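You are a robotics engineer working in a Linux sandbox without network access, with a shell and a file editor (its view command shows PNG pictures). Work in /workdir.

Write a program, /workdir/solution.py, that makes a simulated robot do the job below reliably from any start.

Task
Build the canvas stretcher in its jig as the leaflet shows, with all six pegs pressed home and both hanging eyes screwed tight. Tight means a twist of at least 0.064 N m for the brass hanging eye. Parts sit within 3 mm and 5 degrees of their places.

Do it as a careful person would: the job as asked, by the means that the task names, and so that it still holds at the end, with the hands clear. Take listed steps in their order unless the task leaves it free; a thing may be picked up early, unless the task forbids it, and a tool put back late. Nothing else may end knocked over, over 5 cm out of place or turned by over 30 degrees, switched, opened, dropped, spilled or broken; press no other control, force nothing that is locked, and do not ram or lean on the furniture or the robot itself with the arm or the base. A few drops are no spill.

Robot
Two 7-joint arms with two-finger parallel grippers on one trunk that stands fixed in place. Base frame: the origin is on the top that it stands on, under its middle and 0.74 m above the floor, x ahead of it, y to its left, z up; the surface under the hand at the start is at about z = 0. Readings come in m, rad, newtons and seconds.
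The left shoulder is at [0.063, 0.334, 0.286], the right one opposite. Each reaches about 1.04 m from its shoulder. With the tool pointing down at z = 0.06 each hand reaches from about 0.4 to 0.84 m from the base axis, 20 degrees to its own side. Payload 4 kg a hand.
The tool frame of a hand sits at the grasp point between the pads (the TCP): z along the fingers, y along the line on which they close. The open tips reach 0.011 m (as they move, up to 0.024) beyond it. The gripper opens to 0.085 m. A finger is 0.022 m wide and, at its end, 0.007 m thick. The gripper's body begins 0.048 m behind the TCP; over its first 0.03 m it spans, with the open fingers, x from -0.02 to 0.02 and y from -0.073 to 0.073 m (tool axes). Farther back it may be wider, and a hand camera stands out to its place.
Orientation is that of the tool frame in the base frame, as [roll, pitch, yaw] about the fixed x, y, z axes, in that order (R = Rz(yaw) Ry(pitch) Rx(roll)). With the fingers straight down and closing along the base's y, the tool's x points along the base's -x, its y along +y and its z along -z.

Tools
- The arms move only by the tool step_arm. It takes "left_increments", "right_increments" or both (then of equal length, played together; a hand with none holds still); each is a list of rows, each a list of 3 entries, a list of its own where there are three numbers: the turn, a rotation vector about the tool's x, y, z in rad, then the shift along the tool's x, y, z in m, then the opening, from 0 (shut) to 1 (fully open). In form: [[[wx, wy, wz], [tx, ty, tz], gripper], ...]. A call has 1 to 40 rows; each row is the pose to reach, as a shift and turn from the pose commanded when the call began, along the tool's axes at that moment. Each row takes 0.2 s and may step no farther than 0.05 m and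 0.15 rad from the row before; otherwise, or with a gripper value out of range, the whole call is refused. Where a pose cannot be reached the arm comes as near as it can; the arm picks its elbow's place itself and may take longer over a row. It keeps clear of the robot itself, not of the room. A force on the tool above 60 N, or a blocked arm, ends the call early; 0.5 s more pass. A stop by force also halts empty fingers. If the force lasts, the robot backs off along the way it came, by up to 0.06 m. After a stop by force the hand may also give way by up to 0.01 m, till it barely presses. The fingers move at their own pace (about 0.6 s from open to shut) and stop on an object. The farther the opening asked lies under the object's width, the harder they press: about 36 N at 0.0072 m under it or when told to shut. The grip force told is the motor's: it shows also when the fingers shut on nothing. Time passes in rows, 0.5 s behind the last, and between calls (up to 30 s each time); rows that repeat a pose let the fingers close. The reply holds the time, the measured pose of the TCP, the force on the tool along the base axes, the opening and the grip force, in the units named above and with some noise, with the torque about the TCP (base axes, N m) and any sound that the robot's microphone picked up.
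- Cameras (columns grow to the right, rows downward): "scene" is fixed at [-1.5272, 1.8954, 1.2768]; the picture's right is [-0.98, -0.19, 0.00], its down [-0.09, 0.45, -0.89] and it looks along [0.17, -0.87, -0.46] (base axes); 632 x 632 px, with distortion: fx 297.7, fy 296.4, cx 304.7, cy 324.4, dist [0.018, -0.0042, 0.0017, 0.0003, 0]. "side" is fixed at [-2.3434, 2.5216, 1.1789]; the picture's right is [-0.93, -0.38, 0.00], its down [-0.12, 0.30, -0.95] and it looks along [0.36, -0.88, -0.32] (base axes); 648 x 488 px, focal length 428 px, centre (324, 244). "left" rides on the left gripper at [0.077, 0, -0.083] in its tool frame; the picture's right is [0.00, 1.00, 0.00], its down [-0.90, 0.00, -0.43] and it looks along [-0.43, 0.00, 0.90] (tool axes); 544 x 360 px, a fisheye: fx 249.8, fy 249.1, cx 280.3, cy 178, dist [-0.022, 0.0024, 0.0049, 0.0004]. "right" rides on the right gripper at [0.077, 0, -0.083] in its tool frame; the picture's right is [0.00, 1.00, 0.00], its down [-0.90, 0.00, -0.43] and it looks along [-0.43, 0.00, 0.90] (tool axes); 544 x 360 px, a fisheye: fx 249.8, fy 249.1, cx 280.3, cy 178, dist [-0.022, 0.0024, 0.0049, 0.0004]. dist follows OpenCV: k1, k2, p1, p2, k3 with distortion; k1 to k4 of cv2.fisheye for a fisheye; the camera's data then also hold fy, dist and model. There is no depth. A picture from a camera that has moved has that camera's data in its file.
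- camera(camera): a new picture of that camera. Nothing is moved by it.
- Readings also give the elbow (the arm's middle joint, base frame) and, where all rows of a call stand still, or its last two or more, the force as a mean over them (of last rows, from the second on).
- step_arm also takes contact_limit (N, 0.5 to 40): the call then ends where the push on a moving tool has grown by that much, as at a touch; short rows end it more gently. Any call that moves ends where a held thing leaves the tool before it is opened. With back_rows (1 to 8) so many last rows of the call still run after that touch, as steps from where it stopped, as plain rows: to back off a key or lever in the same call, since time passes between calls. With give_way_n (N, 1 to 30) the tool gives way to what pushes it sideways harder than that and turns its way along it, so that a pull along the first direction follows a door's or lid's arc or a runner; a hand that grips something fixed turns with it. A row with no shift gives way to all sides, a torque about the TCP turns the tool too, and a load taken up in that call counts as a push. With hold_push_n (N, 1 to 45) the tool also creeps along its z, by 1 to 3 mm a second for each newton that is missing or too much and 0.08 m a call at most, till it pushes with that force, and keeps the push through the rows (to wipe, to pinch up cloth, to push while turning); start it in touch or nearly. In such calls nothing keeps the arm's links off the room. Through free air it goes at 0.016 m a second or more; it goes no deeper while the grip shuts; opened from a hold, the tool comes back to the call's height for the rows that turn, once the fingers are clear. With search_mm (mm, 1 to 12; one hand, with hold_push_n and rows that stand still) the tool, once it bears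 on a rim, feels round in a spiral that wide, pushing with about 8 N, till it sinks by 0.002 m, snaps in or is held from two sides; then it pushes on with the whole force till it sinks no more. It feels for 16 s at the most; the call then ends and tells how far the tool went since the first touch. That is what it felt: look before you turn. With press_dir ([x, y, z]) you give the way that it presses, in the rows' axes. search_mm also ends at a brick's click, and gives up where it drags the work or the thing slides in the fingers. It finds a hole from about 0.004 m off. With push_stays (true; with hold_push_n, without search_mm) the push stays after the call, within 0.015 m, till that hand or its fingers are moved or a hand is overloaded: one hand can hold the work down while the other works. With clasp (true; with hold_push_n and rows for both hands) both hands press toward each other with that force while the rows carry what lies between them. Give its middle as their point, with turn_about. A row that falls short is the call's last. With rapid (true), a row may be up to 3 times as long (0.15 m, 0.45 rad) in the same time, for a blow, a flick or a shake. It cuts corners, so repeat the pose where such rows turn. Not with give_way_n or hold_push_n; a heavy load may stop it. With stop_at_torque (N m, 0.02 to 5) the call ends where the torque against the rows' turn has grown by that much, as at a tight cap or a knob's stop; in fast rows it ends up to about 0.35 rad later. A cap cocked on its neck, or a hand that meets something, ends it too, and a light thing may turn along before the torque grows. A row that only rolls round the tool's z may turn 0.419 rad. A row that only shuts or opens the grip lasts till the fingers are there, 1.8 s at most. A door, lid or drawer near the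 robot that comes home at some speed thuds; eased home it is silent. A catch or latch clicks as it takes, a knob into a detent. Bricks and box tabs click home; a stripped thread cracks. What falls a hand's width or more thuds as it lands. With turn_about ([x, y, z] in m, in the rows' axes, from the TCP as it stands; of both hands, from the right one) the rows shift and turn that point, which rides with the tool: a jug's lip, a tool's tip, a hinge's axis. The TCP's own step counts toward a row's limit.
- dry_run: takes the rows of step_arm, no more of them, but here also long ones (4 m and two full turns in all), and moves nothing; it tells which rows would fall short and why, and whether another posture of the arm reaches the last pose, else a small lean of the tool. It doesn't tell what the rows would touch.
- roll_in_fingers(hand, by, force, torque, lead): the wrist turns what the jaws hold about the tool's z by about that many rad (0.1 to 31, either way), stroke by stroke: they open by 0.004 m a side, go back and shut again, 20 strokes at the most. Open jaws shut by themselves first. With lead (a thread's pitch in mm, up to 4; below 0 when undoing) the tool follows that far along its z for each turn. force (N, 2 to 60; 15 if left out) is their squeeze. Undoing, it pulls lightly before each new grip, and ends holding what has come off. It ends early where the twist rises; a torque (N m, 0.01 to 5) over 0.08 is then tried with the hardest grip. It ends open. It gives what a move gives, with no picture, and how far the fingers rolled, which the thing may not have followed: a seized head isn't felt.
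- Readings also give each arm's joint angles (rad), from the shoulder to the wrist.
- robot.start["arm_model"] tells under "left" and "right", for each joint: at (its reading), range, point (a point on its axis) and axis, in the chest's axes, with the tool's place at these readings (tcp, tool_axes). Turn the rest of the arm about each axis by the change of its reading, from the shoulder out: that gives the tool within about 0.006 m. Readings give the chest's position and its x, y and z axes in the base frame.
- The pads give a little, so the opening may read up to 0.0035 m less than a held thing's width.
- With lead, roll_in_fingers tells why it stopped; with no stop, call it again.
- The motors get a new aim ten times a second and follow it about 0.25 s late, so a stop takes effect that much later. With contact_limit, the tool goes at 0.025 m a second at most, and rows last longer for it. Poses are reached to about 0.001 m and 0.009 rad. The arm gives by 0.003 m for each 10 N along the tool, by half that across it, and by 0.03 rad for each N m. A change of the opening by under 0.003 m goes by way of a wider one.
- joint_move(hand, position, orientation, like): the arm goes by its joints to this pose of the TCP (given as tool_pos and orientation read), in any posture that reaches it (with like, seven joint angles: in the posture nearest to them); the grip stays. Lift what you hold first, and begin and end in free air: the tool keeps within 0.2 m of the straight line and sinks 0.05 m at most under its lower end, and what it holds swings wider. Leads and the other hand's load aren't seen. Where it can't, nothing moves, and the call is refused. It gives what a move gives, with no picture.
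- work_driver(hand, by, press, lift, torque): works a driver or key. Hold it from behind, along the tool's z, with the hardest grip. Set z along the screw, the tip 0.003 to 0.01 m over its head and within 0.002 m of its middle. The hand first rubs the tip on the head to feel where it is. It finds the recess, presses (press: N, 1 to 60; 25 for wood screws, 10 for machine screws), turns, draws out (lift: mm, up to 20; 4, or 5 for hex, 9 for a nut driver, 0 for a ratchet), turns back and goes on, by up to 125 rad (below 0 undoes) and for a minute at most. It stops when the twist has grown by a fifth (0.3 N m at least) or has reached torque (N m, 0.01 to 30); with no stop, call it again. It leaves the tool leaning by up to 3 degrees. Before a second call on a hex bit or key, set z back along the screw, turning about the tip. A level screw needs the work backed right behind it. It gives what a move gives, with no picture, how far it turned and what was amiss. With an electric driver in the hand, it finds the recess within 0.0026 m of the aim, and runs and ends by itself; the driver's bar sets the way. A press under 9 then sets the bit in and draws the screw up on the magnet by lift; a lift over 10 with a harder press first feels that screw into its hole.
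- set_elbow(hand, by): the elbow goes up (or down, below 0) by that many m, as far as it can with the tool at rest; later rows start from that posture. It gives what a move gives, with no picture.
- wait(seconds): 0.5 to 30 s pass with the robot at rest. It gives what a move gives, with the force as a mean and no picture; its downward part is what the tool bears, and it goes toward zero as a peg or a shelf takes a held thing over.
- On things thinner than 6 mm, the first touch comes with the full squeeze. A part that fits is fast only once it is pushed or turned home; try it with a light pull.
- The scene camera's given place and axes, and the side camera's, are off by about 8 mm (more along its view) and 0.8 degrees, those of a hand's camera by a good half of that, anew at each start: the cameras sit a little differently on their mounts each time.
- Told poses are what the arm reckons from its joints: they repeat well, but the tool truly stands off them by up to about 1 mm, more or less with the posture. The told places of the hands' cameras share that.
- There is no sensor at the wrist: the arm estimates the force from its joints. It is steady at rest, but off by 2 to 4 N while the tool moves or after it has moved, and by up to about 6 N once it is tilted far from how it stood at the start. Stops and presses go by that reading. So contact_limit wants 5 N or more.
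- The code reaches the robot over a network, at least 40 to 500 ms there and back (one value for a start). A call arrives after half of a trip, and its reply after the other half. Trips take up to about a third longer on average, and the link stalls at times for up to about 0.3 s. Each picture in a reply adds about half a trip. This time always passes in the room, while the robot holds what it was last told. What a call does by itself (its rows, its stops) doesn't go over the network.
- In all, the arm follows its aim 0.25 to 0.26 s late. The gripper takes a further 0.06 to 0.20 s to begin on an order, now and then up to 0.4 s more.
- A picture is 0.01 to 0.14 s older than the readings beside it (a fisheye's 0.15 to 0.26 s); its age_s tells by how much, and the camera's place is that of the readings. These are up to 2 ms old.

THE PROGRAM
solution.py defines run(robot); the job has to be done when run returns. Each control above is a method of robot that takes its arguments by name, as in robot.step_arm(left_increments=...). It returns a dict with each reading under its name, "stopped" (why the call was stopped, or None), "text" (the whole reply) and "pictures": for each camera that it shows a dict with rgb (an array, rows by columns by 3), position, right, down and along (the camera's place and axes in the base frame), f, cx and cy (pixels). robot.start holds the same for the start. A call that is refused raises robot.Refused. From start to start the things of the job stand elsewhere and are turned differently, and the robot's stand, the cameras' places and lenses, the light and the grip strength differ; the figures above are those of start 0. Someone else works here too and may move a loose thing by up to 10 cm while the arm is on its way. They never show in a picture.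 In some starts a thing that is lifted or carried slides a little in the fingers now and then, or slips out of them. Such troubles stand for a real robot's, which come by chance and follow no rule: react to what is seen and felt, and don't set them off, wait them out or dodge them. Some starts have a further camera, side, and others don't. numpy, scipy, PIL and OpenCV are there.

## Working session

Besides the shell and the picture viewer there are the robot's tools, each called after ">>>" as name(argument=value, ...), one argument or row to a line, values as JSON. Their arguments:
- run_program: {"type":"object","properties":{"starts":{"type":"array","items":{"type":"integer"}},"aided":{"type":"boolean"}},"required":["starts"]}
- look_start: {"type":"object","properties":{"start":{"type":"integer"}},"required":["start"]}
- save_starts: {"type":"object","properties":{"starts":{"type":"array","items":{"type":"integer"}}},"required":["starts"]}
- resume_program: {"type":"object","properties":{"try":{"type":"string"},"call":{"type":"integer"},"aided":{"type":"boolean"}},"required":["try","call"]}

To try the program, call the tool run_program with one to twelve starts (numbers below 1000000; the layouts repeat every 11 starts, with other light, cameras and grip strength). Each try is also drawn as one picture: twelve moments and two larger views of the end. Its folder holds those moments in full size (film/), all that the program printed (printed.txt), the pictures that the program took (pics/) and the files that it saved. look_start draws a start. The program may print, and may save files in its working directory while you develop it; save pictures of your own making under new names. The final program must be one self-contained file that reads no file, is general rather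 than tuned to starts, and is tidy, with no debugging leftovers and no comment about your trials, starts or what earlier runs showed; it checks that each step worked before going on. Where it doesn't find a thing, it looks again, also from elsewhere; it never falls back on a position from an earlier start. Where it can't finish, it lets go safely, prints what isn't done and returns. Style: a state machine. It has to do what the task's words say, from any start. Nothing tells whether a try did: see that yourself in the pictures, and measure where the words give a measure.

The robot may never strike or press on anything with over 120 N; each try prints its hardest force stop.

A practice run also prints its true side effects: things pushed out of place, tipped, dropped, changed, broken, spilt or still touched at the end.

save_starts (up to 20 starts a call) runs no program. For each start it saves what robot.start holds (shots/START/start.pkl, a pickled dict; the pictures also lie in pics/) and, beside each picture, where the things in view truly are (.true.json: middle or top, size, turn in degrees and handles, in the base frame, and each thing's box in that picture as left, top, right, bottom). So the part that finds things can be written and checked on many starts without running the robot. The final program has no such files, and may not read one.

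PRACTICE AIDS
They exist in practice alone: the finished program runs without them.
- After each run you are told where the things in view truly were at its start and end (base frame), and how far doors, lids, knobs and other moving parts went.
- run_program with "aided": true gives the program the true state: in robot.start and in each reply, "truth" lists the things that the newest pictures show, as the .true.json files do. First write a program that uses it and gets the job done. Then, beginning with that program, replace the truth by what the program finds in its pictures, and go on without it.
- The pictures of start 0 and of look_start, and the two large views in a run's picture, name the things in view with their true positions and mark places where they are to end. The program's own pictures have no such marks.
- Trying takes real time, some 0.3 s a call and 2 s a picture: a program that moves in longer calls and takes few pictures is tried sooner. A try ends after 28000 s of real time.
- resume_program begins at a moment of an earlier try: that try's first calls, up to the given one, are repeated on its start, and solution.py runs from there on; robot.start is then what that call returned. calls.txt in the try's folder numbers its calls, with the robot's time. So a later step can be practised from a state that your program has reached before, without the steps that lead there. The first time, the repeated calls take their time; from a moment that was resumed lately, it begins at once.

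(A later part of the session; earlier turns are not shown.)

>>> run_program(
  starts=[88,89,90,91,92,93,94,95,96,97,98,99],
)

```text
start 88: the program ran to its end; ended at 1352 s after 638 calls; force stops 0; side effects: none; picture: runs/031_start88/film.png
truly, at the start (base frame, m): long stretcher bar middle [0.3, 0.3, 0.015], turned 1.0 degrees; long stretcher bar middle [0.496, 0.398, 0.009], turned 171.0 degrees; narrow cross brace middle [0.303, 0.172, 0.015], turned 1.0 degrees; short stretcher bar middle [0.303, -0.288, 0.015], turned 0.0 degrees; short stretcher bar middle [0.303, -0.35, 0.015], turned 0.0 degrees; wooden peg middle [0.09, -0.511, 0.014], turned 125.0 degrees; wooden peg middle [0.3, -0.52, 0.014], turned -136.0 degrees; wooden peg middle [0.539, -0.311, 0.014], turned 165.0 degrees; wooden peg middle [0.439, -0.48, 0.014], turned -91.0 degrees; wooden peg middle [0.478, -0.482, 0.008], turned 97.0 degrees; wooden peg middle [0.48, -0.545, 0.014], turned -2.0 degrees; brass hanging eye middle [0.477, -0.406, 0.004], turned 168.0 degrees; brass hanging eye middle [0.157, -0.25, 0.004], turned -17.0 degrees; stretcher leaflet middle [0.593, -0.06, 0.133], turned -90.0 degrees; stretcher jig middle [0.303, -0.06, 0.013], turned -90.0 degrees; peg board middle [0.303, -0.385, 0.013], turned -90.0 degrees
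truly, at the end (base frame, m): long stretcher bar middle [0.204, -0.059, 0.026], turned -90.0 degrees; long stretcher bar middle [0.401, -0.06, 0.026], turned 90.0 degrees; narrow cross brace middle [0.303, -0.06, 0.026], turned 0.0 degrees; short stretcher bar middle [0.302, -0.196, 0.026], turned 0.0 degrees; short stretcher bar middle [0.303, 0.077, 0.026], turned 180.0 degrees; wooden peg middle [0.204, -0.196, 0.033], turned -155.0 degrees; wooden peg middle [0.204, 0.077, 0.033], turned -74.0 degrees; wooden peg middle [0.204, -0.059, 0.033], turned -96.0 degrees; wooden peg middle [0.401, -0.06, 0.033], turned -51.0 degrees; wooden peg middle [0.401, -0.197, 0.033], turned -69.0 degrees; wooden peg middle [0.401, 0.076, 0.033], turned -2.0 degrees; brass hanging eye middle [0.303, 0.077, 0.041], turned -180.0 degrees; brass hanging eye middle [0.302, -0.196, 0.041], turned 118.0 degrees; stretcher jig middle [0.303, -0.06, 0.013], turned -90.0 degrees; stretcher leaflet middle [0.593, -0.06, 0.133], turned -90.0 degrees; bar board middle [0.302, 0.236, 0.003], turned -89.0 degrees
truly, parts that move: white picture box inner wall turns from 90 (shut) to 0 (open) degrees: 0 at the start, 0 to 0 on the way, 0 at the end
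pick: the long bar is no longer where it was
The stretcher is built: bars seated, six pegs pressed home, both eyes tight.

start 89: the program ran to its end; ended at 1359 s after 657 calls; force stops 0; side effects: none; picture: runs/031_start89/film.png
truly, at the start (base frame, m): long stretcher bar middle [0.319, 0.349, 0.015], turned 25.0 degrees; long stretcher bar middle [0.339, 0.252, 0.015], turned 6.0 degrees; narrow cross brace middle [0.221, 0.17, 0.015], turned -172.0 degrees; short stretcher bar middle [0.353, -0.288, 0.015], turned 0.0 degrees; short stretcher bar middle [0.353, -0.35, 0.015], turned 0.0 degrees; wooden peg middle [0.459, -0.608, 0.014], turned -57.0 degrees; wooden peg middle [0.374, -0.395, 0.024], turned 110.0 degrees; wooden peg middle [0.362, -0.571, 0.014], turned -78.0 degrees; wooden peg middle [0.17, -0.558, 0.014], turned -53.0 degrees; wooden peg middle [0.183, -0.392, 0.014], turned 118.0 degrees; wooden peg middle [0.49, -0.453, 0.014], turned -103.0 degrees; brass hanging eye middle [0.483, -0.513, 0.008], turned 117.0 degrees; brass hanging eye middle [0.489, -0.282, 0.006], turned 119.0 degrees; stretcher leaflet middle [0.648, -0.032, 0.133], turned -91.0 degrees; peg board middle [0.353, -0.385, 0.013], turned -90.0 degrees; stretcher jig middle [0.353, -0.06, 0.013], turned -90.0 degrees
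truly, at the end (base frame, m): long stretcher bar middle [0.451, -0.06, 0.026], turned -90.0 degrees; long stretcher bar middle [0.254, -0.059, 0.026], turned -90.0 degrees; narrow cross brace middle [0.353, -0.06, 0.026], turned 180.0 degrees; short stretcher bar middle [0.353, -0.196, 0.026], turned 0.0 degrees; short stretcher bar middle [0.353, 0.076, 0.026], turned 180.0 degrees; wooden peg middle [0.451, 0.076, 0.033], turned -56.0 degrees; wooden peg middle [0.254, 0.077, 0.033], turned 140.0 degrees; wooden peg middle [0.451, -0.06, 0.033], turned -98.0 degrees; wooden peg middle [0.254, -0.059, 0.033], turned -174.0 degrees; wooden peg middle [0.451, -0.197, 0.033], turned 159.0 degrees; wooden peg middle [0.254, -0.196, 0.033], turned 36.0 degrees; brass hanging eye middle [0.353, -0.196, 0.041], turned -139.0 degrees; brass hanging eye middle [0.353, 0.076, 0.041], turned -137.0 degrees; stretcher jig middle [0.353, -0.06, 0.013], turned -90.0 degrees; stretcher leaflet middle [0.648, -0.032, 0.133], turned -91.0 degrees; bar board middle [0.339, 0.252, 0.003], turned -84.0 degrees
truly, parts that move: white picture box front wall turns from 90 (shut) to 0 (open) degrees: -0 at the start, -0 to -0 on the way, -0 at the end; white picture box right side turns from 90 (shut) to 0 (open) degrees: 0 at the start, 0 to 0 on the way, 0 at the end; white picture box lid turns from 90 (shut) to 0 (open) degrees: 0 at the start, 0 to 0 on the way, 0 at the end
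insert: the peg does not meet the frame where it should
The stretcher is built: bars seated, six pegs pressed home, both eyes tight.

start 90: the program ran to its end; ended at 1628 s after 742 calls; force stops 0; side effects: none; picture: runs/031_start90/film.png
truly, at the start (base frame, m): long stretcher bar middle [0.4, 0.399, 0.009], turned 1.0 degrees; long stretcher bar middle [0.348, 0.235, 0.015], turned 2.0 degrees; narrow cross brace middle [0.386, 0.192, 0.015], turned -179.0 degrees; short stretcher bar middle [0.353, -0.288, 0.015], turned 0.0 degrees; short stretcher bar middle [0.353, -0.35, 0.015], turned 0.0 degrees; wooden peg middle [0.377, -0.528, 0.007], turned 160.0 degrees; wooden peg middle [0.477, -0.394, 0.02], turned -73.0 degrees; wooden peg middle [0.179, -0.215, 0.014], turned -106.0 degrees; wooden peg middle [0.15, -0.317, 0.014], turned -95.0 degrees; wooden peg middle [0.414, -0.577, 0.014], turned 127.0 degrees; wooden peg middle [0.521, -0.47, 0.014], turned -74.0 degrees; brass hanging eye middle [0.308, -0.475, 0.028], turned 102.0 degrees; brass hanging eye middle [0.482, -0.251, 0.005], turned 110.0 degrees; peg board middle [0.353, -0.385, 0.013], turned -90.0 degrees; stretcher jig middle [0.353, -0.06, 0.013], turned -90.0 degrees; stretcher leaflet middle [0.648, -0.069, 0.133], turned -91.0 degrees
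truly, at the end (base frame, m): long stretcher bar middle [0.451, -0.06, 0.026], turned -90.0 degrees; long stretcher bar middle [0.255, -0.059, 0.026], turned -90.0 degrees; narrow cross brace middle [0.353, -0.06, 0.026], turned -180.0 degrees; short stretcher bar middle [0.353, -0.196, 0.026], turned 0.0 degrees; short stretcher bar middle [0.353, 0.077, 0.026], turned 180.0 degrees; wooden peg middle [0.451, -0.06, 0.033], turned 93.0 degrees; wooden peg middle [0.255, -0.196, 0.033], turned 117.0 degrees; wooden peg middle [0.451, -0.197, 0.033], turned 178.0 degrees; wooden peg middle [0.255, -0.059, 0.033], turned -17.0 degrees; wooden peg middle [0.254, 0.077, 0.033], turned 107.0 degrees; wooden peg middle [0.451, 0.076, 0.033], turned -76.0 degrees; brass hanging eye middle [0.353, 0.077, 0.041], turned -139.0 degrees; brass hanging eye middle [0.353, -0.196, 0.041], turned 160.0 degrees; stretcher jig middle [0.353, -0.06, 0.013], turned -90.0 degrees; stretcher leaflet middle [0.648, -0.069, 0.133], turned -91.0 degrees; bar board middle [0.348, 0.235, 0.003], turned -88.0 degrees
truly, parts that move: white picture box inner wall turns from 90 (shut) to 0 (open) degrees: 0 at the start, 0 to 0 on the way, 0 at the end; white picture box right side turns from 90 (shut) to 0 (open) degrees: 0 at the start, 0 to 0 on the way, 0 at the end; white picture box front wall turns from 90 (shut) to 0 (open) degrees: -0 at the start, -0 to -0 on the way, -0 at the end; white picture box lid turns from 90 (shut) to 0 (open) degrees: 0 at the start, 0 to 0 on the way, 0 at the end
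pick: the fingers missed the peg
examine: the peg is not where it was seen
examine: the peg is not where it was seen
The stretcher is built: bars seated, six pegs pressed home, both eyes tight.

start 91: the program ran to its end; ended at 1462 s after 718 calls; force stops 0; side effects: none; picture: runs/031_start91/film.png
truly, at the start (base frame, m): long stretcher bar middle [0.4, 0.423, 0.012], turned -17.0 degrees; long stretcher bar middle [0.428, 0.274, 0.015], turned 2.0 degrees; narrow cross brace middle [0.43, 0.21, 0.015], turned 2.0 degrees; short stretcher bar middle [0.353, -0.288, 0.015], turned 0.0 degrees; short stretcher bar middle [0.33, -0.353, 0.015], turned -173.0 degrees; wooden peg middle [0.624, -0.383, 0.014], turned -143.0 degrees; wooden peg middle [0.568, -0.436, 0.014], turned 114.0 degrees; wooden peg middle [0.335, -0.597, 0.014], turned -145.0 degrees; wooden peg middle [0.466, -0.456, 0.02], turned -63.0 degrees; wooden peg middle [0.518, -0.153, 0.014], turned 75.0 degrees; wooden peg middle [0.467, -0.36, 0.02], turned 7.0 degrees; brass hanging eye middle [0.216, -0.478, 0.005], turned -167.0 degrees; brass hanging eye middle [0.489, -0.496, 0.006], turned -95.0 degrees; stretcher jig middle [0.353, -0.06, 0.013], turned -90.0 degrees; peg board middle [0.353, -0.385, 0.013], turned -90.0 degrees; stretcher leaflet middle [0.643, -0.06, 0.133], turned -90.0 degrees
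truly, at the end (base frame, m): long stretcher bar middle [0.451, -0.06, 0.026], turned -90.0 degrees; long stretcher bar middle [0.254, -0.06, 0.026], turned -90.0 degrees; narrow cross brace middle [0.353, -0.06, 0.026], turned 0.0 degrees; short stretcher bar middle [0.352, 0.077, 0.026], turned 180.0 degrees; short stretcher bar middle [0.352, -0.196, 0.026], turned 180.0 degrees; wooden peg middle [0.254, -0.196, 0.033], turned -25.0 degrees; wooden peg middle [0.451, -0.06, 0.033], turned 155.0 degrees; wooden peg middle [0.254, -0.06, 0.033], turned 16.0 degrees; wooden peg middle [0.451, 0.076, 0.033], turned 17.0 degrees; wooden peg middle [0.451, -0.197, 0.033], turned -82.0 degrees; wooden peg middle [0.254, 0.077, 0.033], turned 88.0 degrees; brass hanging eye middle [0.352, -0.196, 0.041], turned 164.0 degrees; brass hanging eye middle [0.352, 0.077, 0.041], turned -159.0 degrees; stretcher jig middle [0.353, -0.06, 0.013], turned -90.0 degrees; stretcher leaflet middle [0.643, -0.06, 0.133], turned -90.0 degrees; bar board middle [0.428, 0.274, 0.003], turned -88.0 degrees
truly, parts that move: white picture box inner wall turns from 90 (shut) to 0 (open) degrees: 0 at the start, 0 to 0 on the way, 0 at the end; white picture box front wall turns from 90 (shut) to 0 (open) degrees: -0 at the start, -0 to -0 on the way, -0 at the end
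examine: the peg is not where it was seen
pick: something is in the way at the peg
The stretcher is built: bars seated, six pegs pressed home, both eyes tight.

start 92: the program ran to its end; ended at 1281 s after 641 calls; force stops 0; side effects: none; picture: runs/031_start92/film.png
truly, at the start (base frame, m): long stretcher bar middle [0.43, 0.322, 0.015], turned 175.0 degrees; long stretcher bar middle [0.36, 0.237, 0.015], turned 0.0 degrees; narrow cross brace middle [0.36, 0.173, 0.015], turned 0.0 degrees; short stretcher bar middle [0.353, -0.288, 0.015], turned 0.0 degrees; short stretcher bar middle [0.353, -0.35, 0.015], turned 0.0 degrees; wooden peg middle [0.616, -0.341, 0.014], turned -134.0 degrees; wooden peg middle [0.373, -0.565, 0.014], turned -95.0 degrees; wooden peg middle [0.165, -0.318, 0.014], turned 144.0 degrees; wooden peg middle [0.253, -0.518, 0.014], turned -116.0 degrees; wooden peg middle [0.418, -0.565, 0.014], turned 9.0 degrees; wooden peg middle [0.325, -0.389, 0.02], turned -25.0 degrees; brass hanging eye middle [0.519, -0.472, 0.004], turned -91.0 degrees; brass hanging eye middle [0.453, -0.518, 0.006], turned -75.0 degrees; stretcher leaflet middle [0.645, -0.09, 0.133], turned -90.0 degrees; stretcher jig middle [0.353, -0.06, 0.013], turned -90.0 degrees; peg board middle [0.353, -0.385, 0.013], turned -90.0 degrees
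truly, at the end (base frame, m): long stretcher bar middle [0.255, -0.06, 0.026], turned 90.0 degrees; long stretcher bar middle [0.451, -0.06, 0.026], turned -90.0 degrees; narrow cross brace middle [0.353, -0.06, 0.026], turned 0.0 degrees; short stretcher bar middle [0.353, 0.077, 0.026], turned 180.0 degrees; short stretcher bar middle [0.352, -0.196, 0.026], turned 0.0 degrees; wooden peg middle [0.255, -0.06, 0.033], turned -56.0 degrees; wooden peg middle [0.255, 0.077, 0.033], turned -28.0 degrees; wooden peg middle [0.451, -0.197, 0.033], turned -155.0 degrees; wooden peg middle [0.451, -0.06, 0.033], turned 126.0 degrees; wooden peg middle [0.452, 0.076, 0.033], turned 10.0 degrees; wooden peg middle [0.254, -0.196, 0.033], turned -124.0 degrees; brass hanging eye middle [0.353, 0.077, 0.041], turned 21.0 degrees; brass hanging eye middle [0.352, -0.196, 0.041], turned -17.0 degrees; stretcher jig middle [0.353, -0.06, 0.013], turned -90.0 degrees; stretcher leaflet middle [0.645, -0.09, 0.133], turned -90.0 degrees; bar board middle [0.36, 0.237, 0.003], turned -90.0 degrees
truly, parts that move: white picture box inner wall turns from 90 (shut) to 0 (open) degrees: 0 at the start, 0 to 0 on the way, 0 at the end
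examine: the peg is not where it was seen
The stretcher is built: bars seated, six pegs pressed home, both eyes tight.

start 93: the program ran to its end; ended at 2058 s after 989 calls; force stops 0; side effects: none; picture: runs/031_start93/film.png
truly, at the start (base frame, m): long stretcher bar middle [0.36, 0.42, 0.014], turned -32.0 degrees; long stretcher bar middle [0.362, 0.301, 0.015], turned -6.0 degrees; narrow cross brace middle [0.225, 0.216, 0.015], turned -8.0 degrees; short stretcher bar middle [0.303, -0.288, 0.015], turned 0.0 degrees; short stretcher bar middle [0.303, -0.35, 0.015], turned 0.0 degrees; wooden peg middle [0.204, -0.519, 0.014], turned -60.0 degrees; wooden peg middle [0.254, -0.507, 0.023], turned -75.0 degrees; wooden peg middle [0.456, -0.488, 0.008], turned -82.0 degrees; wooden peg middle [0.44, -0.423, 0.014], turned 80.0 degrees; wooden peg middle [0.4, -0.594, 0.014], turned 100.0 degrees; wooden peg middle [0.195, -0.392, 0.02], turned -60.0 degrees; brass hanging eye middle [0.174, -0.262, 0.008], turned -93.0 degrees; brass hanging eye middle [0.421, -0.311, 0.01], turned -77.0 degrees; stretcher jig middle [0.303, -0.06, 0.013], turned -90.0 degrees; stretcher leaflet middle [0.595, -0.104, 0.133], turned -90.0 degrees; inkpot middle [0.083, -0.86, 0.028], turned -70.0 degrees
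truly, at the end (base frame, m): long stretcher bar middle [0.401, -0.06, 0.026], turned -90.0 degrees; long stretcher bar middle [0.204, -0.06, 0.026], turned 90.0 degrees; narrow cross brace middle [0.303, -0.06, 0.026], turned 180.0 degrees; short stretcher bar middle [0.302, -0.196, 0.026], turned 0.0 degrees; short stretcher bar middle [0.303, 0.077, 0.026], turned 0.0 degrees; wooden peg middle [0.204, -0.06, 0.033], turned 40.0 degrees; wooden peg middle [0.204, -0.196, 0.033], turned -127.0 degrees; wooden peg middle [0.401, -0.197, 0.033], turned 30.0 degrees; wooden peg middle [0.401, -0.06, 0.033], turned 139.0 degrees; wooden peg middle [0.402, 0.076, 0.033], turned 118.0 degrees; wooden peg middle [0.205, 0.077, 0.033], turned 99.0 degrees; brass hanging eye middle [0.302, -0.196, 0.041], turned -120.0 degrees; brass hanging eye middle [0.303, 0.077, 0.041], turned 41.0 degrees; stretcher jig middle [0.303, -0.06, 0.013], turned -90.0 degrees; stretcher leaflet middle [0.595, -0.104, 0.133], turned -90.0 degrees; bar board middle [0.362, 0.301, 0.003], turned -96.0 degrees
truly, parts that move: white picture box inner wall turns from 90 (shut) to 0 (open) degrees: 0 at the start, 0 to 0 on the way, 0 at the end; white picture box front wall turns from 90 (shut) to 0 (open) degrees: -0 at the start, -0 to -0 on the way, -0 at the end; white picture box left side turns from 90 (shut) to 0 (open) degrees: 0 at the start, 0 to 0 on the way, 0 at the end; white picture box right side turns from 90 (shut) to 0 (open) degrees: 0 at the start, 0 to 0 on the way, 0 at the end
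pick: the short bar is no longer where it was
plan: no hand gets at the short bar
plan: no hand gets at the short bar
plan: no hand gets at the short bar
plan: no hand gets at the short bar
The stretcher is built: bars seated, six pegs pressed home, both eyes tight.

start 94: the program ran to its end; ended at 1283 s after 621 calls; force stops 0; side effects: none; picture: runs/031_start94/film.png
truly, at the start (base frame, m): long stretcher bar middle [0.328, 0.403, 0.012], turned -23.0 degrees; long stretcher bar middle [0.315, 0.242, 0.015], turned -3.0 degrees; narrow cross brace middle [0.312, 0.178, 0.015], turned -3.0 degrees; short stretcher bar middle [0.353, -0.288, 0.015], turned 0.0 degrees; short stretcher bar middle [0.353, -0.35, 0.015], turned 0.0 degrees; wooden peg middle [0.521, -0.343, 0.014], turned -137.0 degrees; wooden peg middle [0.433, -0.546, 0.014], turned 92.0 degrees; wooden peg middle [0.174, -0.211, 0.014], turned -35.0 degrees; wooden peg middle [0.274, -0.536, 0.014], turned -38.0 degrees; wooden peg middle [0.516, -0.301, 0.014], turned 132.0 degrees; wooden peg middle [0.328, -0.537, 0.008], turned -177.0 degrees; brass hanging eye middle [0.221, -0.507, 0.009], turned -12.0 degrees; brass hanging eye middle [0.517, -0.142, 0.004], turned 159.0 degrees; basket middle [0.283, -0.86, 0.03], turned -90.0 degrees; inkpot middle [0.133, -0.86, 0.028], turned -70.0 degrees; stretcher jig middle [0.353, -0.06, 0.013], turned -90.0 degrees
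truly, at the end (base frame, m): long stretcher bar middle [0.451, -0.06, 0.026], turned -90.0 degrees; long stretcher bar middle [0.254, -0.06, 0.026], turned -90.0 degrees; narrow cross brace middle [0.353, -0.06, 0.026], turned 0.0 degrees; short stretcher bar middle [0.353, 0.076, 0.026], turned 180.0 degrees; short stretcher bar middle [0.353, -0.197, 0.026], turned 0.0 degrees; wooden peg middle [0.254, -0.06, 0.033], turned -175.0 degrees; wooden peg middle [0.451, 0.076, 0.033], turned 92.0 degrees; wooden peg middle [0.254, 0.077, 0.033], turned 4.0 degrees; wooden peg middle [0.451, -0.06, 0.033], turned 56.0 degrees; wooden peg middle [0.451, -0.197, 0.033], turned -52.0 degrees; wooden peg middle [0.254, -0.196, 0.033], turned -3.0 degrees; brass hanging eye middle [0.353, 0.076, 0.041], turned 61.0 degrees; brass hanging eye middle [0.353, -0.197, 0.041], turned -141.0 degrees; stretcher jig middle [0.353, -0.06, 0.013], turned -90.0 degrees; stretcher leaflet middle [0.65, -0.087, 0.133], turned -90.0 degrees; bar board middle [0.315, 0.242, 0.003], turned -93.0 degrees
examine: the peg is not where it was seen
The stretcher is built: bars seated, six pegs pressed home, both eyes tight.

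start 95: the program ran to its end; ended at 1289 s after 652 calls; force stops 0; side effects: none; picture: runs/031_start95/film.png
truly, at the start (base frame, m): long stretcher bar middle [0.367, 0.319, 0.015], turned -7.0 degrees; long stretcher bar middle [0.359, 0.256, 0.015], turned -7.0 degrees; narrow cross brace middle [0.351, 0.192, 0.015], turned -7.0 degrees; short stretcher bar middle [0.353, -0.288, 0.015], turned 0.0 degrees; short stretcher bar middle [0.34, -0.345, 0.015], turned 0.0 degrees; wooden peg middle [0.15, -0.324, 0.014], turned -129.0 degrees; wooden peg middle [0.351, -0.55, 0.014], turned -3.0 degrees; wooden peg middle [0.164, -0.224, 0.014], turned 175.0 degrees; wooden peg middle [0.151, -0.414, 0.008], turned -74.0 degrees; wooden peg middle [0.648, -0.333, 0.014], turned -170.0 degrees; wooden peg middle [0.4, -0.586, 0.014], turned 91.0 degrees; brass hanging eye middle [0.457, -0.392, 0.01], turned 79.0 degrees; brass hanging eye middle [0.236, -0.542, 0.004], turned -135.0 degrees; stretcher leaflet middle [0.643, -0.06, 0.133], turned -90.0 degrees; stretcher jig middle [0.353, -0.06, 0.013], turned -90.0 degrees; peg board middle [0.353, -0.385, 0.013], turned -90.0 degrees
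truly, at the end (base frame, m): long stretcher bar middle [0.451, -0.06, 0.026], turned -90.0 degrees; long stretcher bar middle [0.254, -0.06, 0.026], turned -90.0 degrees; narrow cross brace middle [0.353, -0.06, 0.026], turned 0.0 degrees; short stretcher bar middle [0.353, 0.076, 0.026], turned 180.0 degrees; short stretcher bar middle [0.353, -0.197, 0.026], turned 0.0 degrees; wooden peg middle [0.254, -0.06, 0.033], turned -51.0 degrees; wooden peg middle [0.254, 0.077, 0.033], turned 156.0 degrees; wooden peg middle [0.451, -0.06, 0.033], turned -167.0 degrees; wooden peg middle [0.254, -0.196, 0.033], turned 48.0 degrees; wooden peg middle [0.451, -0.197, 0.033], turned -35.0 degrees; wooden peg middle [0.451, 0.076, 0.033], turned 113.0 degrees; brass hanging eye middle [0.353, 0.076, 0.041], turned -180.0 degrees; brass hanging eye middle [0.353, -0.197, 0.041], turned 161.0 degrees; stretcher jig middle [0.353, -0.06, 0.013], turned -90.0 degrees; stretcher leaflet middle [0.643, -0.06, 0.133], turned -90.0 degrees; bar board middle [0.359, 0.256, 0.003], turned -97.0 degrees
truly, parts that move: white picture box right side turns from 90 (shut) to 0 (open) degrees: 0 at the start, 0 to 0 on the way, 0 at the end; white picture box front wall turns from 90 (shut) to 0 (open) degrees: -0 at the start, -0 to -0 on the way, -0 at the end; white picture box left side turns from 90 (shut) to 0 (open) degrees: 0 at the start, 0 to 0 on the way, 0 at the end
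examine: the peg is not where it was seen
The stretcher is built: bars seated, six pegs pressed home, both eyes tight.

start 96: the program ran to its end; ended at 1436 s after 667 calls; force stops 0; side effects: none; picture: runs/031_start96/film.png
truly, at the start (base frame, m): long stretcher bar middle [0.361, 0.314, 0.015], turned 9.0 degrees; long stretcher bar middle [0.309, 0.234, 0.015], turned -3.0 degrees; narrow cross brace middle [0.306, 0.17, 0.015], turned -3.0 degrees; short stretcher bar middle [0.303, -0.288, 0.015], turned 0.0 degrees; short stretcher bar middle [0.303, -0.35, 0.015], turned 0.0 degrees; wooden peg middle [0.458, -0.311, 0.014], turned -60.0 degrees; wooden peg middle [0.297, -0.39, 0.02], turned 173.0 degrees; wooden peg middle [0.359, -0.548, 0.014], turned 25.0 degrees; wooden peg middle [0.541, -0.439, 0.014], turned -114.0 degrees; wooden peg middle [0.166, -0.409, 0.01], turned -99.0 degrees; wooden peg middle [0.493, -0.381, 0.014], turned 82.0 degrees; brass hanging eye middle [0.123, -0.465, 0.004], turned 163.0 degrees; brass hanging eye middle [0.136, -0.336, 0.004], turned -175.0 degrees; stretcher jig middle [0.303, -0.06, 0.013], turned -90.0 degrees; stretcher leaflet middle [0.598, -0.108, 0.133], turned -89.0 degrees; peg board middle [0.303, -0.385, 0.013], turned -90.0 degrees
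truly, at the end (base frame, m): long stretcher bar middle [0.402, -0.06, 0.026], turned -90.0 degrees; long stretcher bar middle [0.204, -0.06, 0.026], turned -90.0 degrees; narrow cross brace middle [0.303, -0.06, 0.026], turned 180.0 degrees; short stretcher bar middle [0.303, 0.077, 0.026], turned 0.0 degrees; short stretcher bar middle [0.303, -0.196, 0.026], turned 0.0 degrees; wooden peg middle [0.402, -0.06, 0.033], turned 19.0 degrees; wooden peg middle [0.402, 0.076, 0.033], turned 173.0 degrees; wooden peg middle [0.204, -0.196, 0.033], turned -173.0 degrees; wooden peg middle [0.205, 0.077, 0.033], turned 24.0 degrees; wooden peg middle [0.401, -0.197, 0.033], turned 69.0 degrees; wooden peg middle [0.204, -0.06, 0.033], turned 23.0 degrees; brass hanging eye middle [0.303, 0.077, 0.041], turned -1.0 degrees; brass hanging eye middle [0.303, -0.196, 0.041], turned -19.0 degrees; stretcher jig middle [0.303, -0.06, 0.013], turned -90.0 degrees; stretcher leaflet middle [0.598, -0.108, 0.133], turned -89.0 degrees; bar board middle [0.309, 0.234, 0.003], turned -93.0 degrees
truly, parts that move: white picture box inner wall turns from 90 (shut) to 0 (open) degrees: 0 at the start, 0 to 0 on the way, 0 at the end
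pick: the short bar is no longer where it was
The stretcher is built: bars seated, six pegs pressed home, both eyes tight.

start 97: the program ran to its end; ended at 1158 s after 583 calls; force stops 0; side effects: none; picture: runs/031_start97/film.png
truly, at the start (base frame, m): long stretcher bar middle [0.313, 0.403, 0.013], turned 46.0 degrees; long stretcher bar middle [0.353, 0.25, 0.015], turned 4.0 degrees; narrow cross brace middle [0.293, 0.182, 0.015], turned -174.0 degrees; short stretcher bar middle [0.353, -0.288, 0.015], turned 0.0 degrees; short stretcher bar middle [0.353, -0.35, 0.015], turned 0.0 degrees; wooden peg middle [0.215, -0.369, 0.014], turned 47.0 degrees; wooden peg middle [0.242, -0.547, 0.014], turned 20.0 degrees; wooden peg middle [0.567, -0.354, 0.014], turned 30.0 degrees; wooden peg middle [0.303, -0.575, 0.014], turned -116.0 degrees; wooden peg middle [0.181, -0.439, 0.014], turned 40.0 degrees; wooden peg middle [0.644, -0.375, 0.014], turned -4.0 degrees; brass hanging eye middle [0.202, -0.316, 0.004], turned -104.0 degrees; brass hanging eye middle [0.31, -0.518, 0.005], turned 77.0 degrees; stretcher leaflet middle [0.649, -0.037, 0.133], turned -91.0 degrees; stretcher jig middle [0.353, -0.06, 0.013], turned -90.0 degrees; peg board middle [0.353, -0.385, 0.013], turned -90.0 degrees
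truly, at the end (base frame, m): long stretcher bar middle [0.452, -0.06, 0.026], turned -90.0 degrees; long stretcher bar middle [0.255, -0.06, 0.026], turned -90.0 degrees; narrow cross brace middle [0.353, -0.06, 0.026], turned 180.0 degrees; short stretcher bar middle [0.354, -0.196, 0.026], turned 0.0 degrees; short stretcher bar middle [0.353, 0.076, 0.026], turned 180.0 degrees; wooden peg middle [0.452, -0.06, 0.033], turned -173.0 degrees; wooden peg middle [0.452, -0.197, 0.033], turned 157.0 degrees; wooden peg middle [0.452, 0.076, 0.033], turned 29.0 degrees; wooden peg middle [0.255, -0.196, 0.033], turned 44.0 degrees; wooden peg middle [0.255, 0.077, 0.033], turned 178.0 degrees; wooden peg middle [0.255, -0.06, 0.033], turned -2.0 degrees; brass hanging eye middle [0.354, -0.196, 0.041], turned 0.0 degrees; brass hanging eye middle [0.353, 0.076, 0.041], turned -1.0 degrees; stretcher jig middle [0.353, -0.06, 0.013], turned -90.0 degrees; stretcher leaflet middle [0.649, -0.037, 0.133], turned -91.0 degrees; bar board middle [0.353, 0.25, 0.003], turned -86.0 degrees
truly, parts that move: white picture box inner wall turns from 90 (shut) to 0 (open) degrees: 0 at the start, 0 to 0 on the way, 0 at the end; white picture box front wall turns from 90 (shut) to 0 (open) degrees: -0 at the start, -0 to -0 on the way, -0 at the end
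The stretcher is built: bars seated, six pegs pressed home, both eyes tight.

start 98: the program ran to its end; ended at 1838 s after 925 calls; force stops 0; side effects: none; picture: runs/031_start98/film.png
truly, at the start (base frame, m): long stretcher bar middle [0.347, 0.41, 0.014], turned -22.0 degrees; long stretcher bar middle [0.375, 0.289, 0.015], turned 1.0 degrees; narrow cross brace middle [0.471, 0.245, 0.015], turned -2.0 degrees; short stretcher bar middle [0.319, -0.278, 0.015], turned 2.0 degrees; short stretcher bar middle [0.321, -0.34, 0.015], turned 2.0 degrees; wooden peg middle [0.076, -0.24, 0.014], turned 25.0 degrees; wooden peg middle [0.43, -0.391, 0.023], turned -41.0 degrees; wooden peg middle [0.284, -0.519, 0.008], turned 169.0 degrees; wooden peg middle [0.536, -0.406, 0.014], turned 33.0 degrees; wooden peg middle [0.391, -0.557, 0.014], turned 32.0 degrees; wooden peg middle [0.147, -0.288, 0.014], turned 126.0 degrees; brass hanging eye middle [0.176, -0.46, 0.004], turned -95.0 degrees; brass hanging eye middle [0.205, -0.556, 0.004], turned 142.0 degrees; peg board middle [0.322, -0.375, 0.013], turned -88.0 degrees; stretcher leaflet middle [0.602, -0.05, 0.133], turned -90.0 degrees; stretcher jig middle [0.303, -0.06, 0.013], turned -90.0 degrees
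truly, at the end (base frame, m): long stretcher bar middle [0.402, -0.06, 0.026], turned -90.0 degrees; long stretcher bar middle [0.204, -0.06, 0.026], turned -90.0 degrees; narrow cross brace middle [0.303, -0.06, 0.026], turned 0.0 degrees; short stretcher bar middle [0.303, -0.197, 0.026], turned 0.0 degrees; short stretcher bar middle [0.303, 0.076, 0.026], turned -180.0 degrees; wooden peg middle [0.402, -0.06, 0.033], turned -75.0 degrees; wooden peg middle [0.402, -0.197, 0.033], turned -81.0 degrees; wooden peg middle [0.204, -0.197, 0.033], turned 31.0 degrees; wooden peg middle [0.402, 0.076, 0.033], turned 115.0 degrees; wooden peg middle [0.204, 0.076, 0.033], turned -168.0 degrees; wooden peg middle [0.204, -0.06, 0.033], turned -173.0 degrees; brass hanging eye middle [0.303, -0.197, 0.041], turned -2.0 degrees; brass hanging eye middle [0.303, 0.076, 0.041], turned -117.0 degrees; stretcher jig middle [0.303, -0.06, 0.013], turned -90.0 degrees; peg board middle [0.322, -0.375, 0.013], turned -88.0 degrees; basket middle [0.233, -0.86, 0.03], turned -90.0 degrees
truly, parts that move: white picture box inner wall turns from 90 (shut) to 0 (open) degrees: 0 at the start, 0 to 0 on the way, 0 at the end; white picture box lid turns from 90 (shut) to 0 (open) degrees: 0 at the start, 0 to 0 on the way, 0 at the end; white picture box right side turns from 90 (shut) to 0 (open) degrees: 0 at the start, 0 to 0 on the way, 0 at the end; white picture box front wall turns from 90 (shut) to 0 (open) degrees: -0 at the start, -0 to -0 on the way, -0 at the end
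pick: the long bar is no longer where it was
examine: the peg is not where it was seen
insert: stopped (right hand): the held thing left the tool; the commanded pose is now the measured one
The stretcher is built: bars seated, six pegs pressed home, both eyes tight.

start 99: the program ran to its end; ended at 1430 s after 758 calls; force stops 0; side effects: none; picture: runs/031_start99/film.png
truly, at the start (base frame, m): long stretcher bar middle [0.3, 0.3, 0.015], turned 1.0 degrees; long stretcher bar middle [0.496, 0.398, 0.009], turned 171.0 degrees; narrow cross brace middle [0.303, 0.172, 0.015], turned 1.0 degrees; short stretcher bar middle [0.303, -0.288, 0.015], turned 0.0 degrees; short stretcher bar middle [0.303, -0.35, 0.015], turned 0.0 degrees; wooden peg middle [0.09, -0.511, 0.014], turned 125.0 degrees; wooden peg middle [0.3, -0.52, 0.014], turned -136.0 degrees; wooden peg middle [0.539, -0.311, 0.014], turned 165.0 degrees; wooden peg middle [0.439, -0.48, 0.014], turned -91.0 degrees; wooden peg middle [0.478, -0.482, 0.008], turned 97.0 degrees; wooden peg middle [0.48, -0.545, 0.014], turned -2.0 degrees; brass hanging eye middle [0.477, -0.406, 0.004], turned 168.0 degrees; brass hanging eye middle [0.157, -0.25, 0.004], turned -17.0 degrees; stretcher jig middle [0.303, -0.06, 0.013], turned -90.0 degrees; stretcher leaflet middle [0.593, -0.06, 0.133], turned -90.0 degrees; peg board middle [0.303, -0.385, 0.013], turned -90.0 degrees
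truly, at the end (base frame, m): long stretcher bar middle [0.205, -0.06, 0.026], turned 90.0 degrees; long stretcher bar middle [0.402, -0.061, 0.026], turned 90.0 degrees; narrow cross brace middle [0.303, -0.06, 0.026], turned 180.0 degrees; short stretcher bar middle [0.303, -0.196, 0.026], turned 180.0 degrees; short stretcher bar middle [0.303, 0.076, 0.026], turned 180.0 degrees; wooden peg middle [0.402, -0.061, 0.033], turned -137.0 degrees; wooden peg middle [0.401, 0.076, 0.033], turned 4.0 degrees; wooden peg middle [0.205, -0.06, 0.033], turned -40.0 degrees; wooden peg middle [0.402, -0.197, 0.033], turned 8.0 degrees; wooden peg middle [0.205, -0.196, 0.033], turned -14.0 degrees; wooden peg middle [0.205, 0.077, 0.033], turned 137.0 degrees; brass hanging eye middle [0.303, 0.076, 0.041], turned 0.0 degrees; brass hanging eye middle [0.303, -0.196, 0.041], turned 160.0 degrees; stretcher jig middle [0.303, -0.06, 0.013], turned -90.0 degrees; stretcher leaflet middle [0.593, -0.06, 0.133], turned -90.0 degrees; bar board middle [0.302, 0.236, 0.003], turned -89.0 degrees
truly, parts that move: white picture box right side turns from 90 (shut) to 0 (open) degrees: 0 at the start, 0 to 0 on the way, 0 at the end; white picture box lid turns from 90 (shut) to 0 (open) degrees: 0 at the start, 0 to 0 on the way, 0 at the end
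pick: the short bar did not come up
insert: the eye has slipped in the fingers
The stretcher is built: bars seated, six pegs pressed home, both eyes tight.
```

View /workdir/runs/031_start93/film.png

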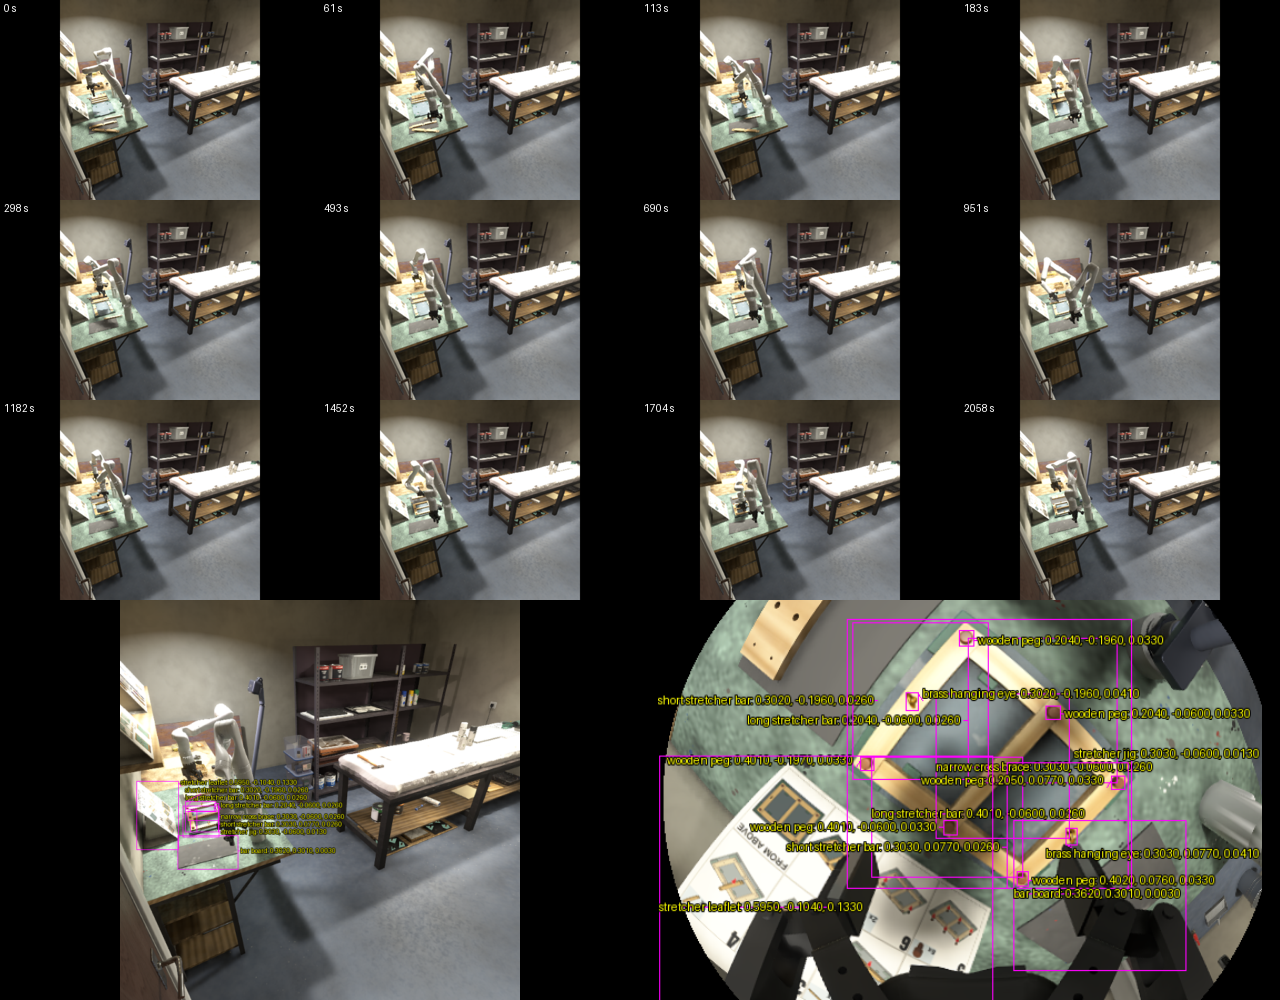

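```bash
cd /workdir; cat /tmp/last.py; dev/py /tmp/last.py 031 88 89 90 91 92 93 94 95 96 97 98 99
```

```text
import sys,glob,cv2,numpy as np
from ds import tile
ims=[]
for s in sys.argv[2:]:
    f=sorted(glob.glob(f'/workdir/runs/{sys.argv[1]}_start{s}/pics/*.png'))
    ims.append(cv2.putText(cv2.imread(f[-1])[...,::-1].copy(),s,(5,25),0,0.9,(255,255,0),2))
tile(ims,3)
```

View /tmp/m.png

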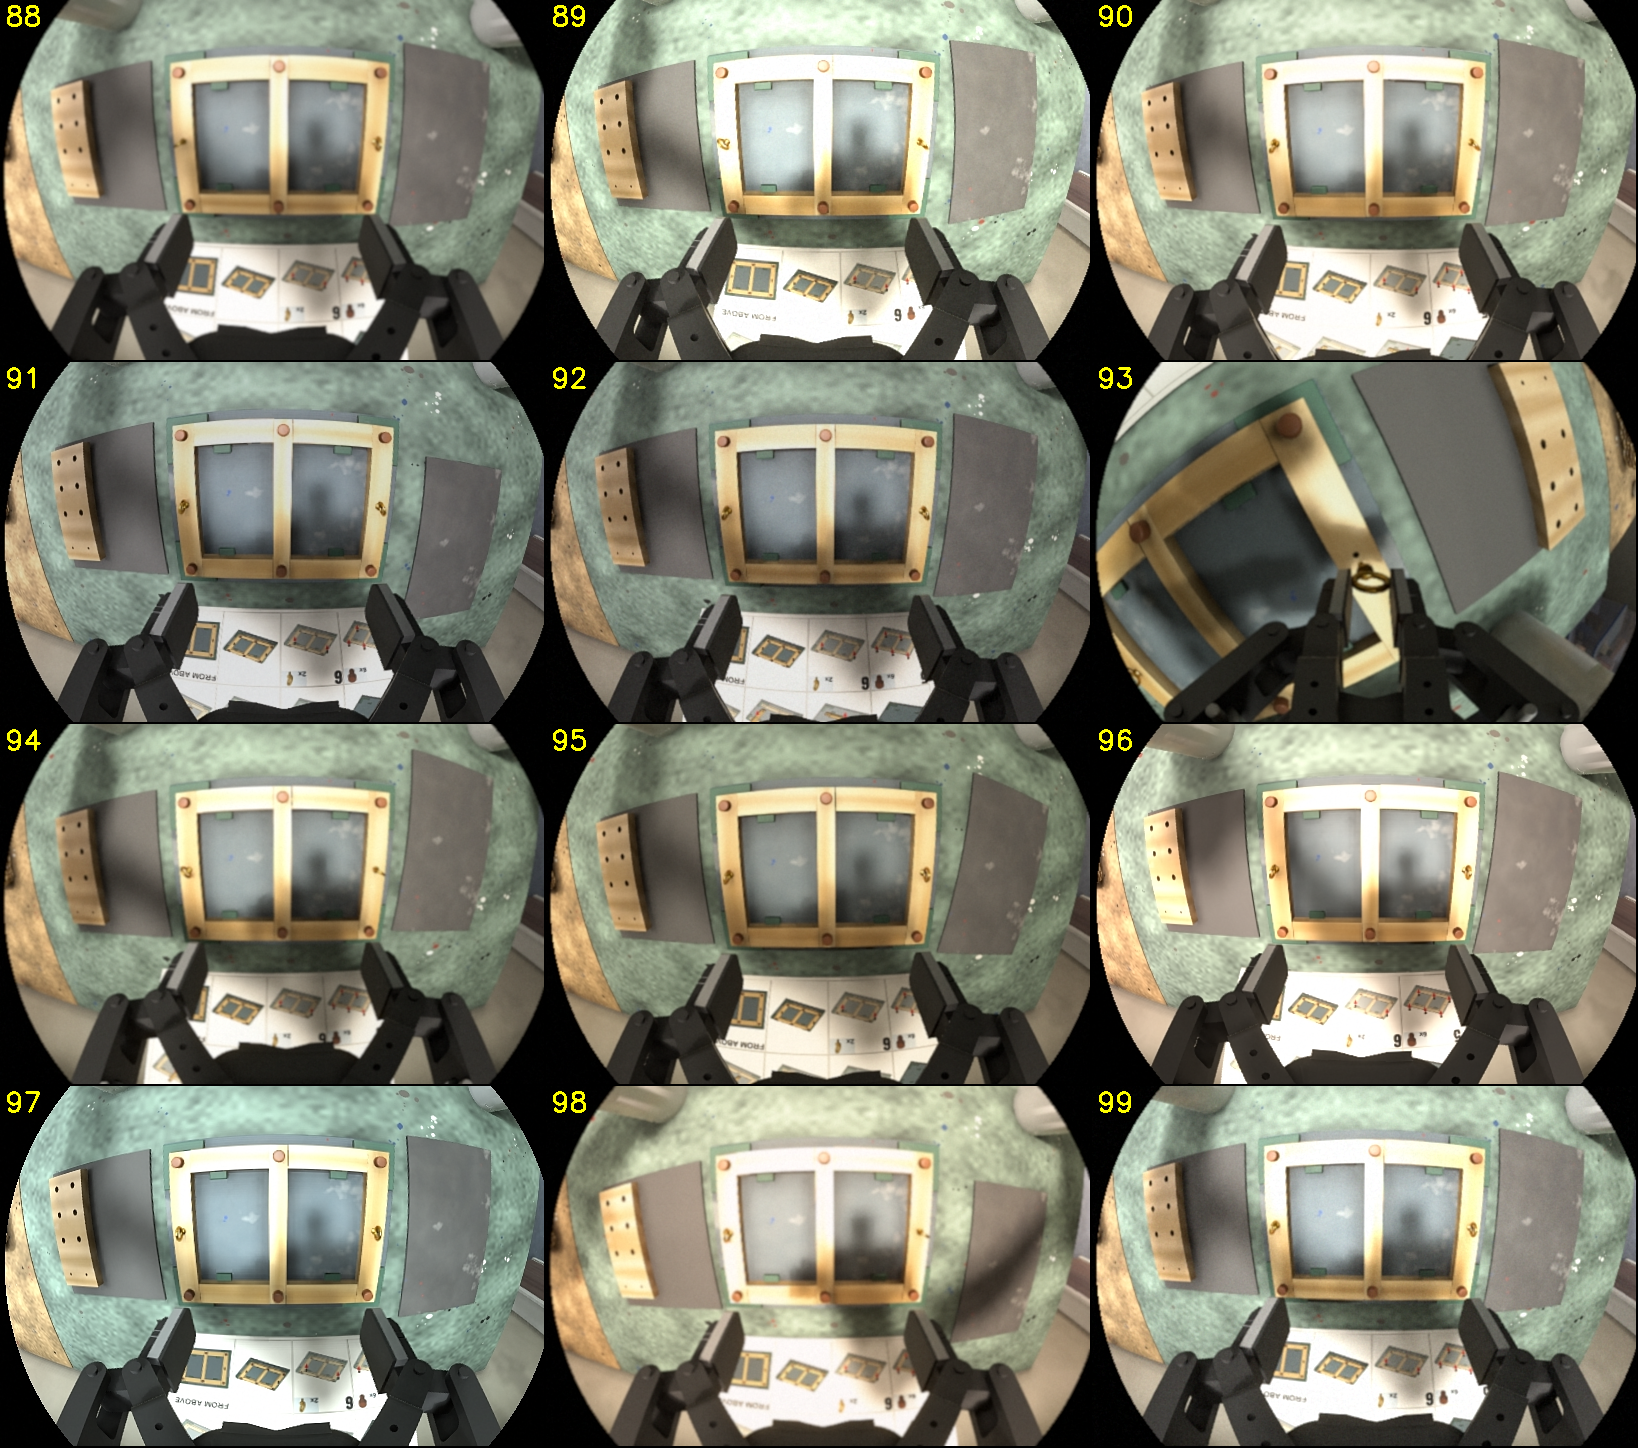

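```bash
cd /workdir && for s in 93 98 90; do echo $s $(ls runs/031_start$s/pics/*.png | wc -l) $(grep -c camera runs/031_start$s/calls.txt); done; ls runs/031_start93/pics | tail -4; tail -12 runs/031_start93/calls.txt; ls runs/031_start93 runs/031_start93/film; grep -n camera runs/031_start93/calls.txt | awk '{printf "%s(%s) ", $1,$2}' | head -c 3000
```

```text
93 203 199
98 153 149
90 131 127
991_right.json
991_right.png
995_right.json
995_right.png
976 2026.9 s step_arm
977 2028.0 s step_arm
978 2029.2 s step_arm
979 2040.2 s joint_move
980 2041.2 s wait
981 2041.3 s camera
982 2053.4 s joint_move
983 2054.5 s wait
984 2054.6 s camera
985 2057.1 s joint_move
986 2058.2 s wait
987 2058.2 s camera
runs/031_start93:
calls.txt
film
film.png
pics
printed.txt
solution.py

runs/031_start93/film:
00_0s.png
01_61s.png
02_113s.png
03_183s.png
04_298s.png
05_493s.png
06_690s.png
07_951s.png
08_1182s.png
09_1452s.png
10_1704s.png
11_2058s.png
4:4(3.8) 7:7(8.2) 10:10(21.7) 13:13(26.5) 16:16(31.4) 19:19(35.5) 24:24(46.8) 27:27(50.1) 30:30(53.2) 33:33(56.7) 36:36(62.4) 39:39(66.8) 42:42(72.0) 47:47(95.3) 56:56(114.2) 74:74(137.9) 78:78(143.5) 87:87(156.6) 98:98(173.9) 104:104(184.6) 109:109(190.6) 112:112(193.9) 115:115(196.9) 118:118(200.8) 121:121(208.1) 124:124(213.9) 127:127(218.5) 133:133(232.5) 136:136(236.8) 139:139(250.7) 142:142(253.8) 145:145(260.5) 148:148(264.2) 158:158(301.2) 161:161(306.6) 164:164(321.3) 167:167(325.9) 170:170(330.3) 173:173(334.1) 176:176(337.2) 179:179(342.3) 182:182(347.3) 185:185(352.9) 190:190(364.3) 193:193(367.9) 196:196(371.0) 199:199(374.8) 202:202(379.6) 205:205(384.3) 208:208(388.6) 211:211(392.1) 215:215(408.3) 218:218(412.2) 222:222(418.3) 229:229(449.4) 232:232(452.8) 235:235(458.3) 238:238(462.9) 241:241(467.3) 244:244(470.4) 247:247(473.7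) 250:250(476.4) 253:253(480.2) 256:256(486.0) 261:261(506.9) 264:264(511.1) 267:267(514.3) 270:270(517.8) 273:273(522.4) 276:276(526.8) 279:279(531.8) 282:282(545.4) 285:285(550.4) 288:288(555.1) 292:292(562.0) 299:299(599.3) 302:302(603.9) 305:305(617.6) 308:308(621.6) 311:311(627.1) 314:314(631.2) 317:317(634.6) 320:320(640.5) 323:323(646.0) 326:326(652.1) 331:331(666.0) 334:334(669.5) 338:338(675.0) 341:341(679.1) 344:344(691.0) 347:347(696.5) 350:350(701.1) 353:353(705.5) 357:357(720.5) 360:360(726.1) 364:364(735.2) 373:373(771.0) 376:376(774.2) 379:379(776.8) 382:382(780.7) 385:385(784.8) 388:388(788.3) 391:391(792.5) 394:394(799.6) 397:397(804.4) 400:400(809.2) 404:404(816.9) 410:410(828.5) 413:413(832.1) 416:416(836.1) 419:419(839.6) 422:422(844.2) 425:425(848.3) 428:428(851.6) 431:431(857.1) 434:434(862.7) 437:437(869.4) 446:446(908.1) 455:455(922.4) 463:463(935.3) 473:473(967.6) 476:476(971.8) 479:479(974.8) 482:482(978.3) 485:485(981.9) 488:488(985.8) 491:491(990.4) 494:494(995.0) 498:498(1009.1) 501:501(1013.6) 505:505(1021.4) 512:512(1042.5) 515:515(1057.4) 518:518(1062.1) 521:521(1065.8) 524:524(1071.5) 527:527(1075.6) 530:530(1079.7) 533:533(1085.6) 536:536(1091.1) 539:539(1098.0) 545:545(1129.5) 554:554(1141.9) 563:563(1157.2) 568:568(1167.3) 577:577(1182.8) 585:585(1195.2) 589:589(1205.7) 592:592(1212.5) 596:596(1220.3) 606:606(1237.5) 618:618(1253.8) 626:626(1266.3) 629:629(1271.7) 633:633(1278.3) 643:643(1294.2) 656:656(1309.2) 663:663(1320.6) 666:666(1326.5) 670:670(1333.7) 680:680(1349.4) 691:691(1362.1) 698:698(1372.8) 701:701(1379.9) 705:705(1387.5) 714:714(1400.2) 727:727(1414.5) 734:734(1425.6) 738:738(1432.1) 742:742(1437.6) 752:752(1456.8) 767:767(1482.0) 776:776(1499.6) 779:779(1506.8) 783:783(1511.3) 794:794(1529.3) 805:805(1545.3) 812:812(1555.3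) 815:815(1560.0) 819:819(1569.8) 833:833(1597.4) 837:837(1605.6) 841:841(1614.4) 851:851(1629.6) 854:854(1637.2) 857:857(1640.6) 869:869(1657.7) 872:872(1664.3) 906:906(1817.8) 910:910(1827.0) 914:914(1836.8) 924:924(1853.3) 927:927(1861.1) 931:931(1869.0) 944:944(1886.3) 947:947(1893.0) 981:981(2041.3) 984:984(2054.6) 987:987(2058.2) 
```

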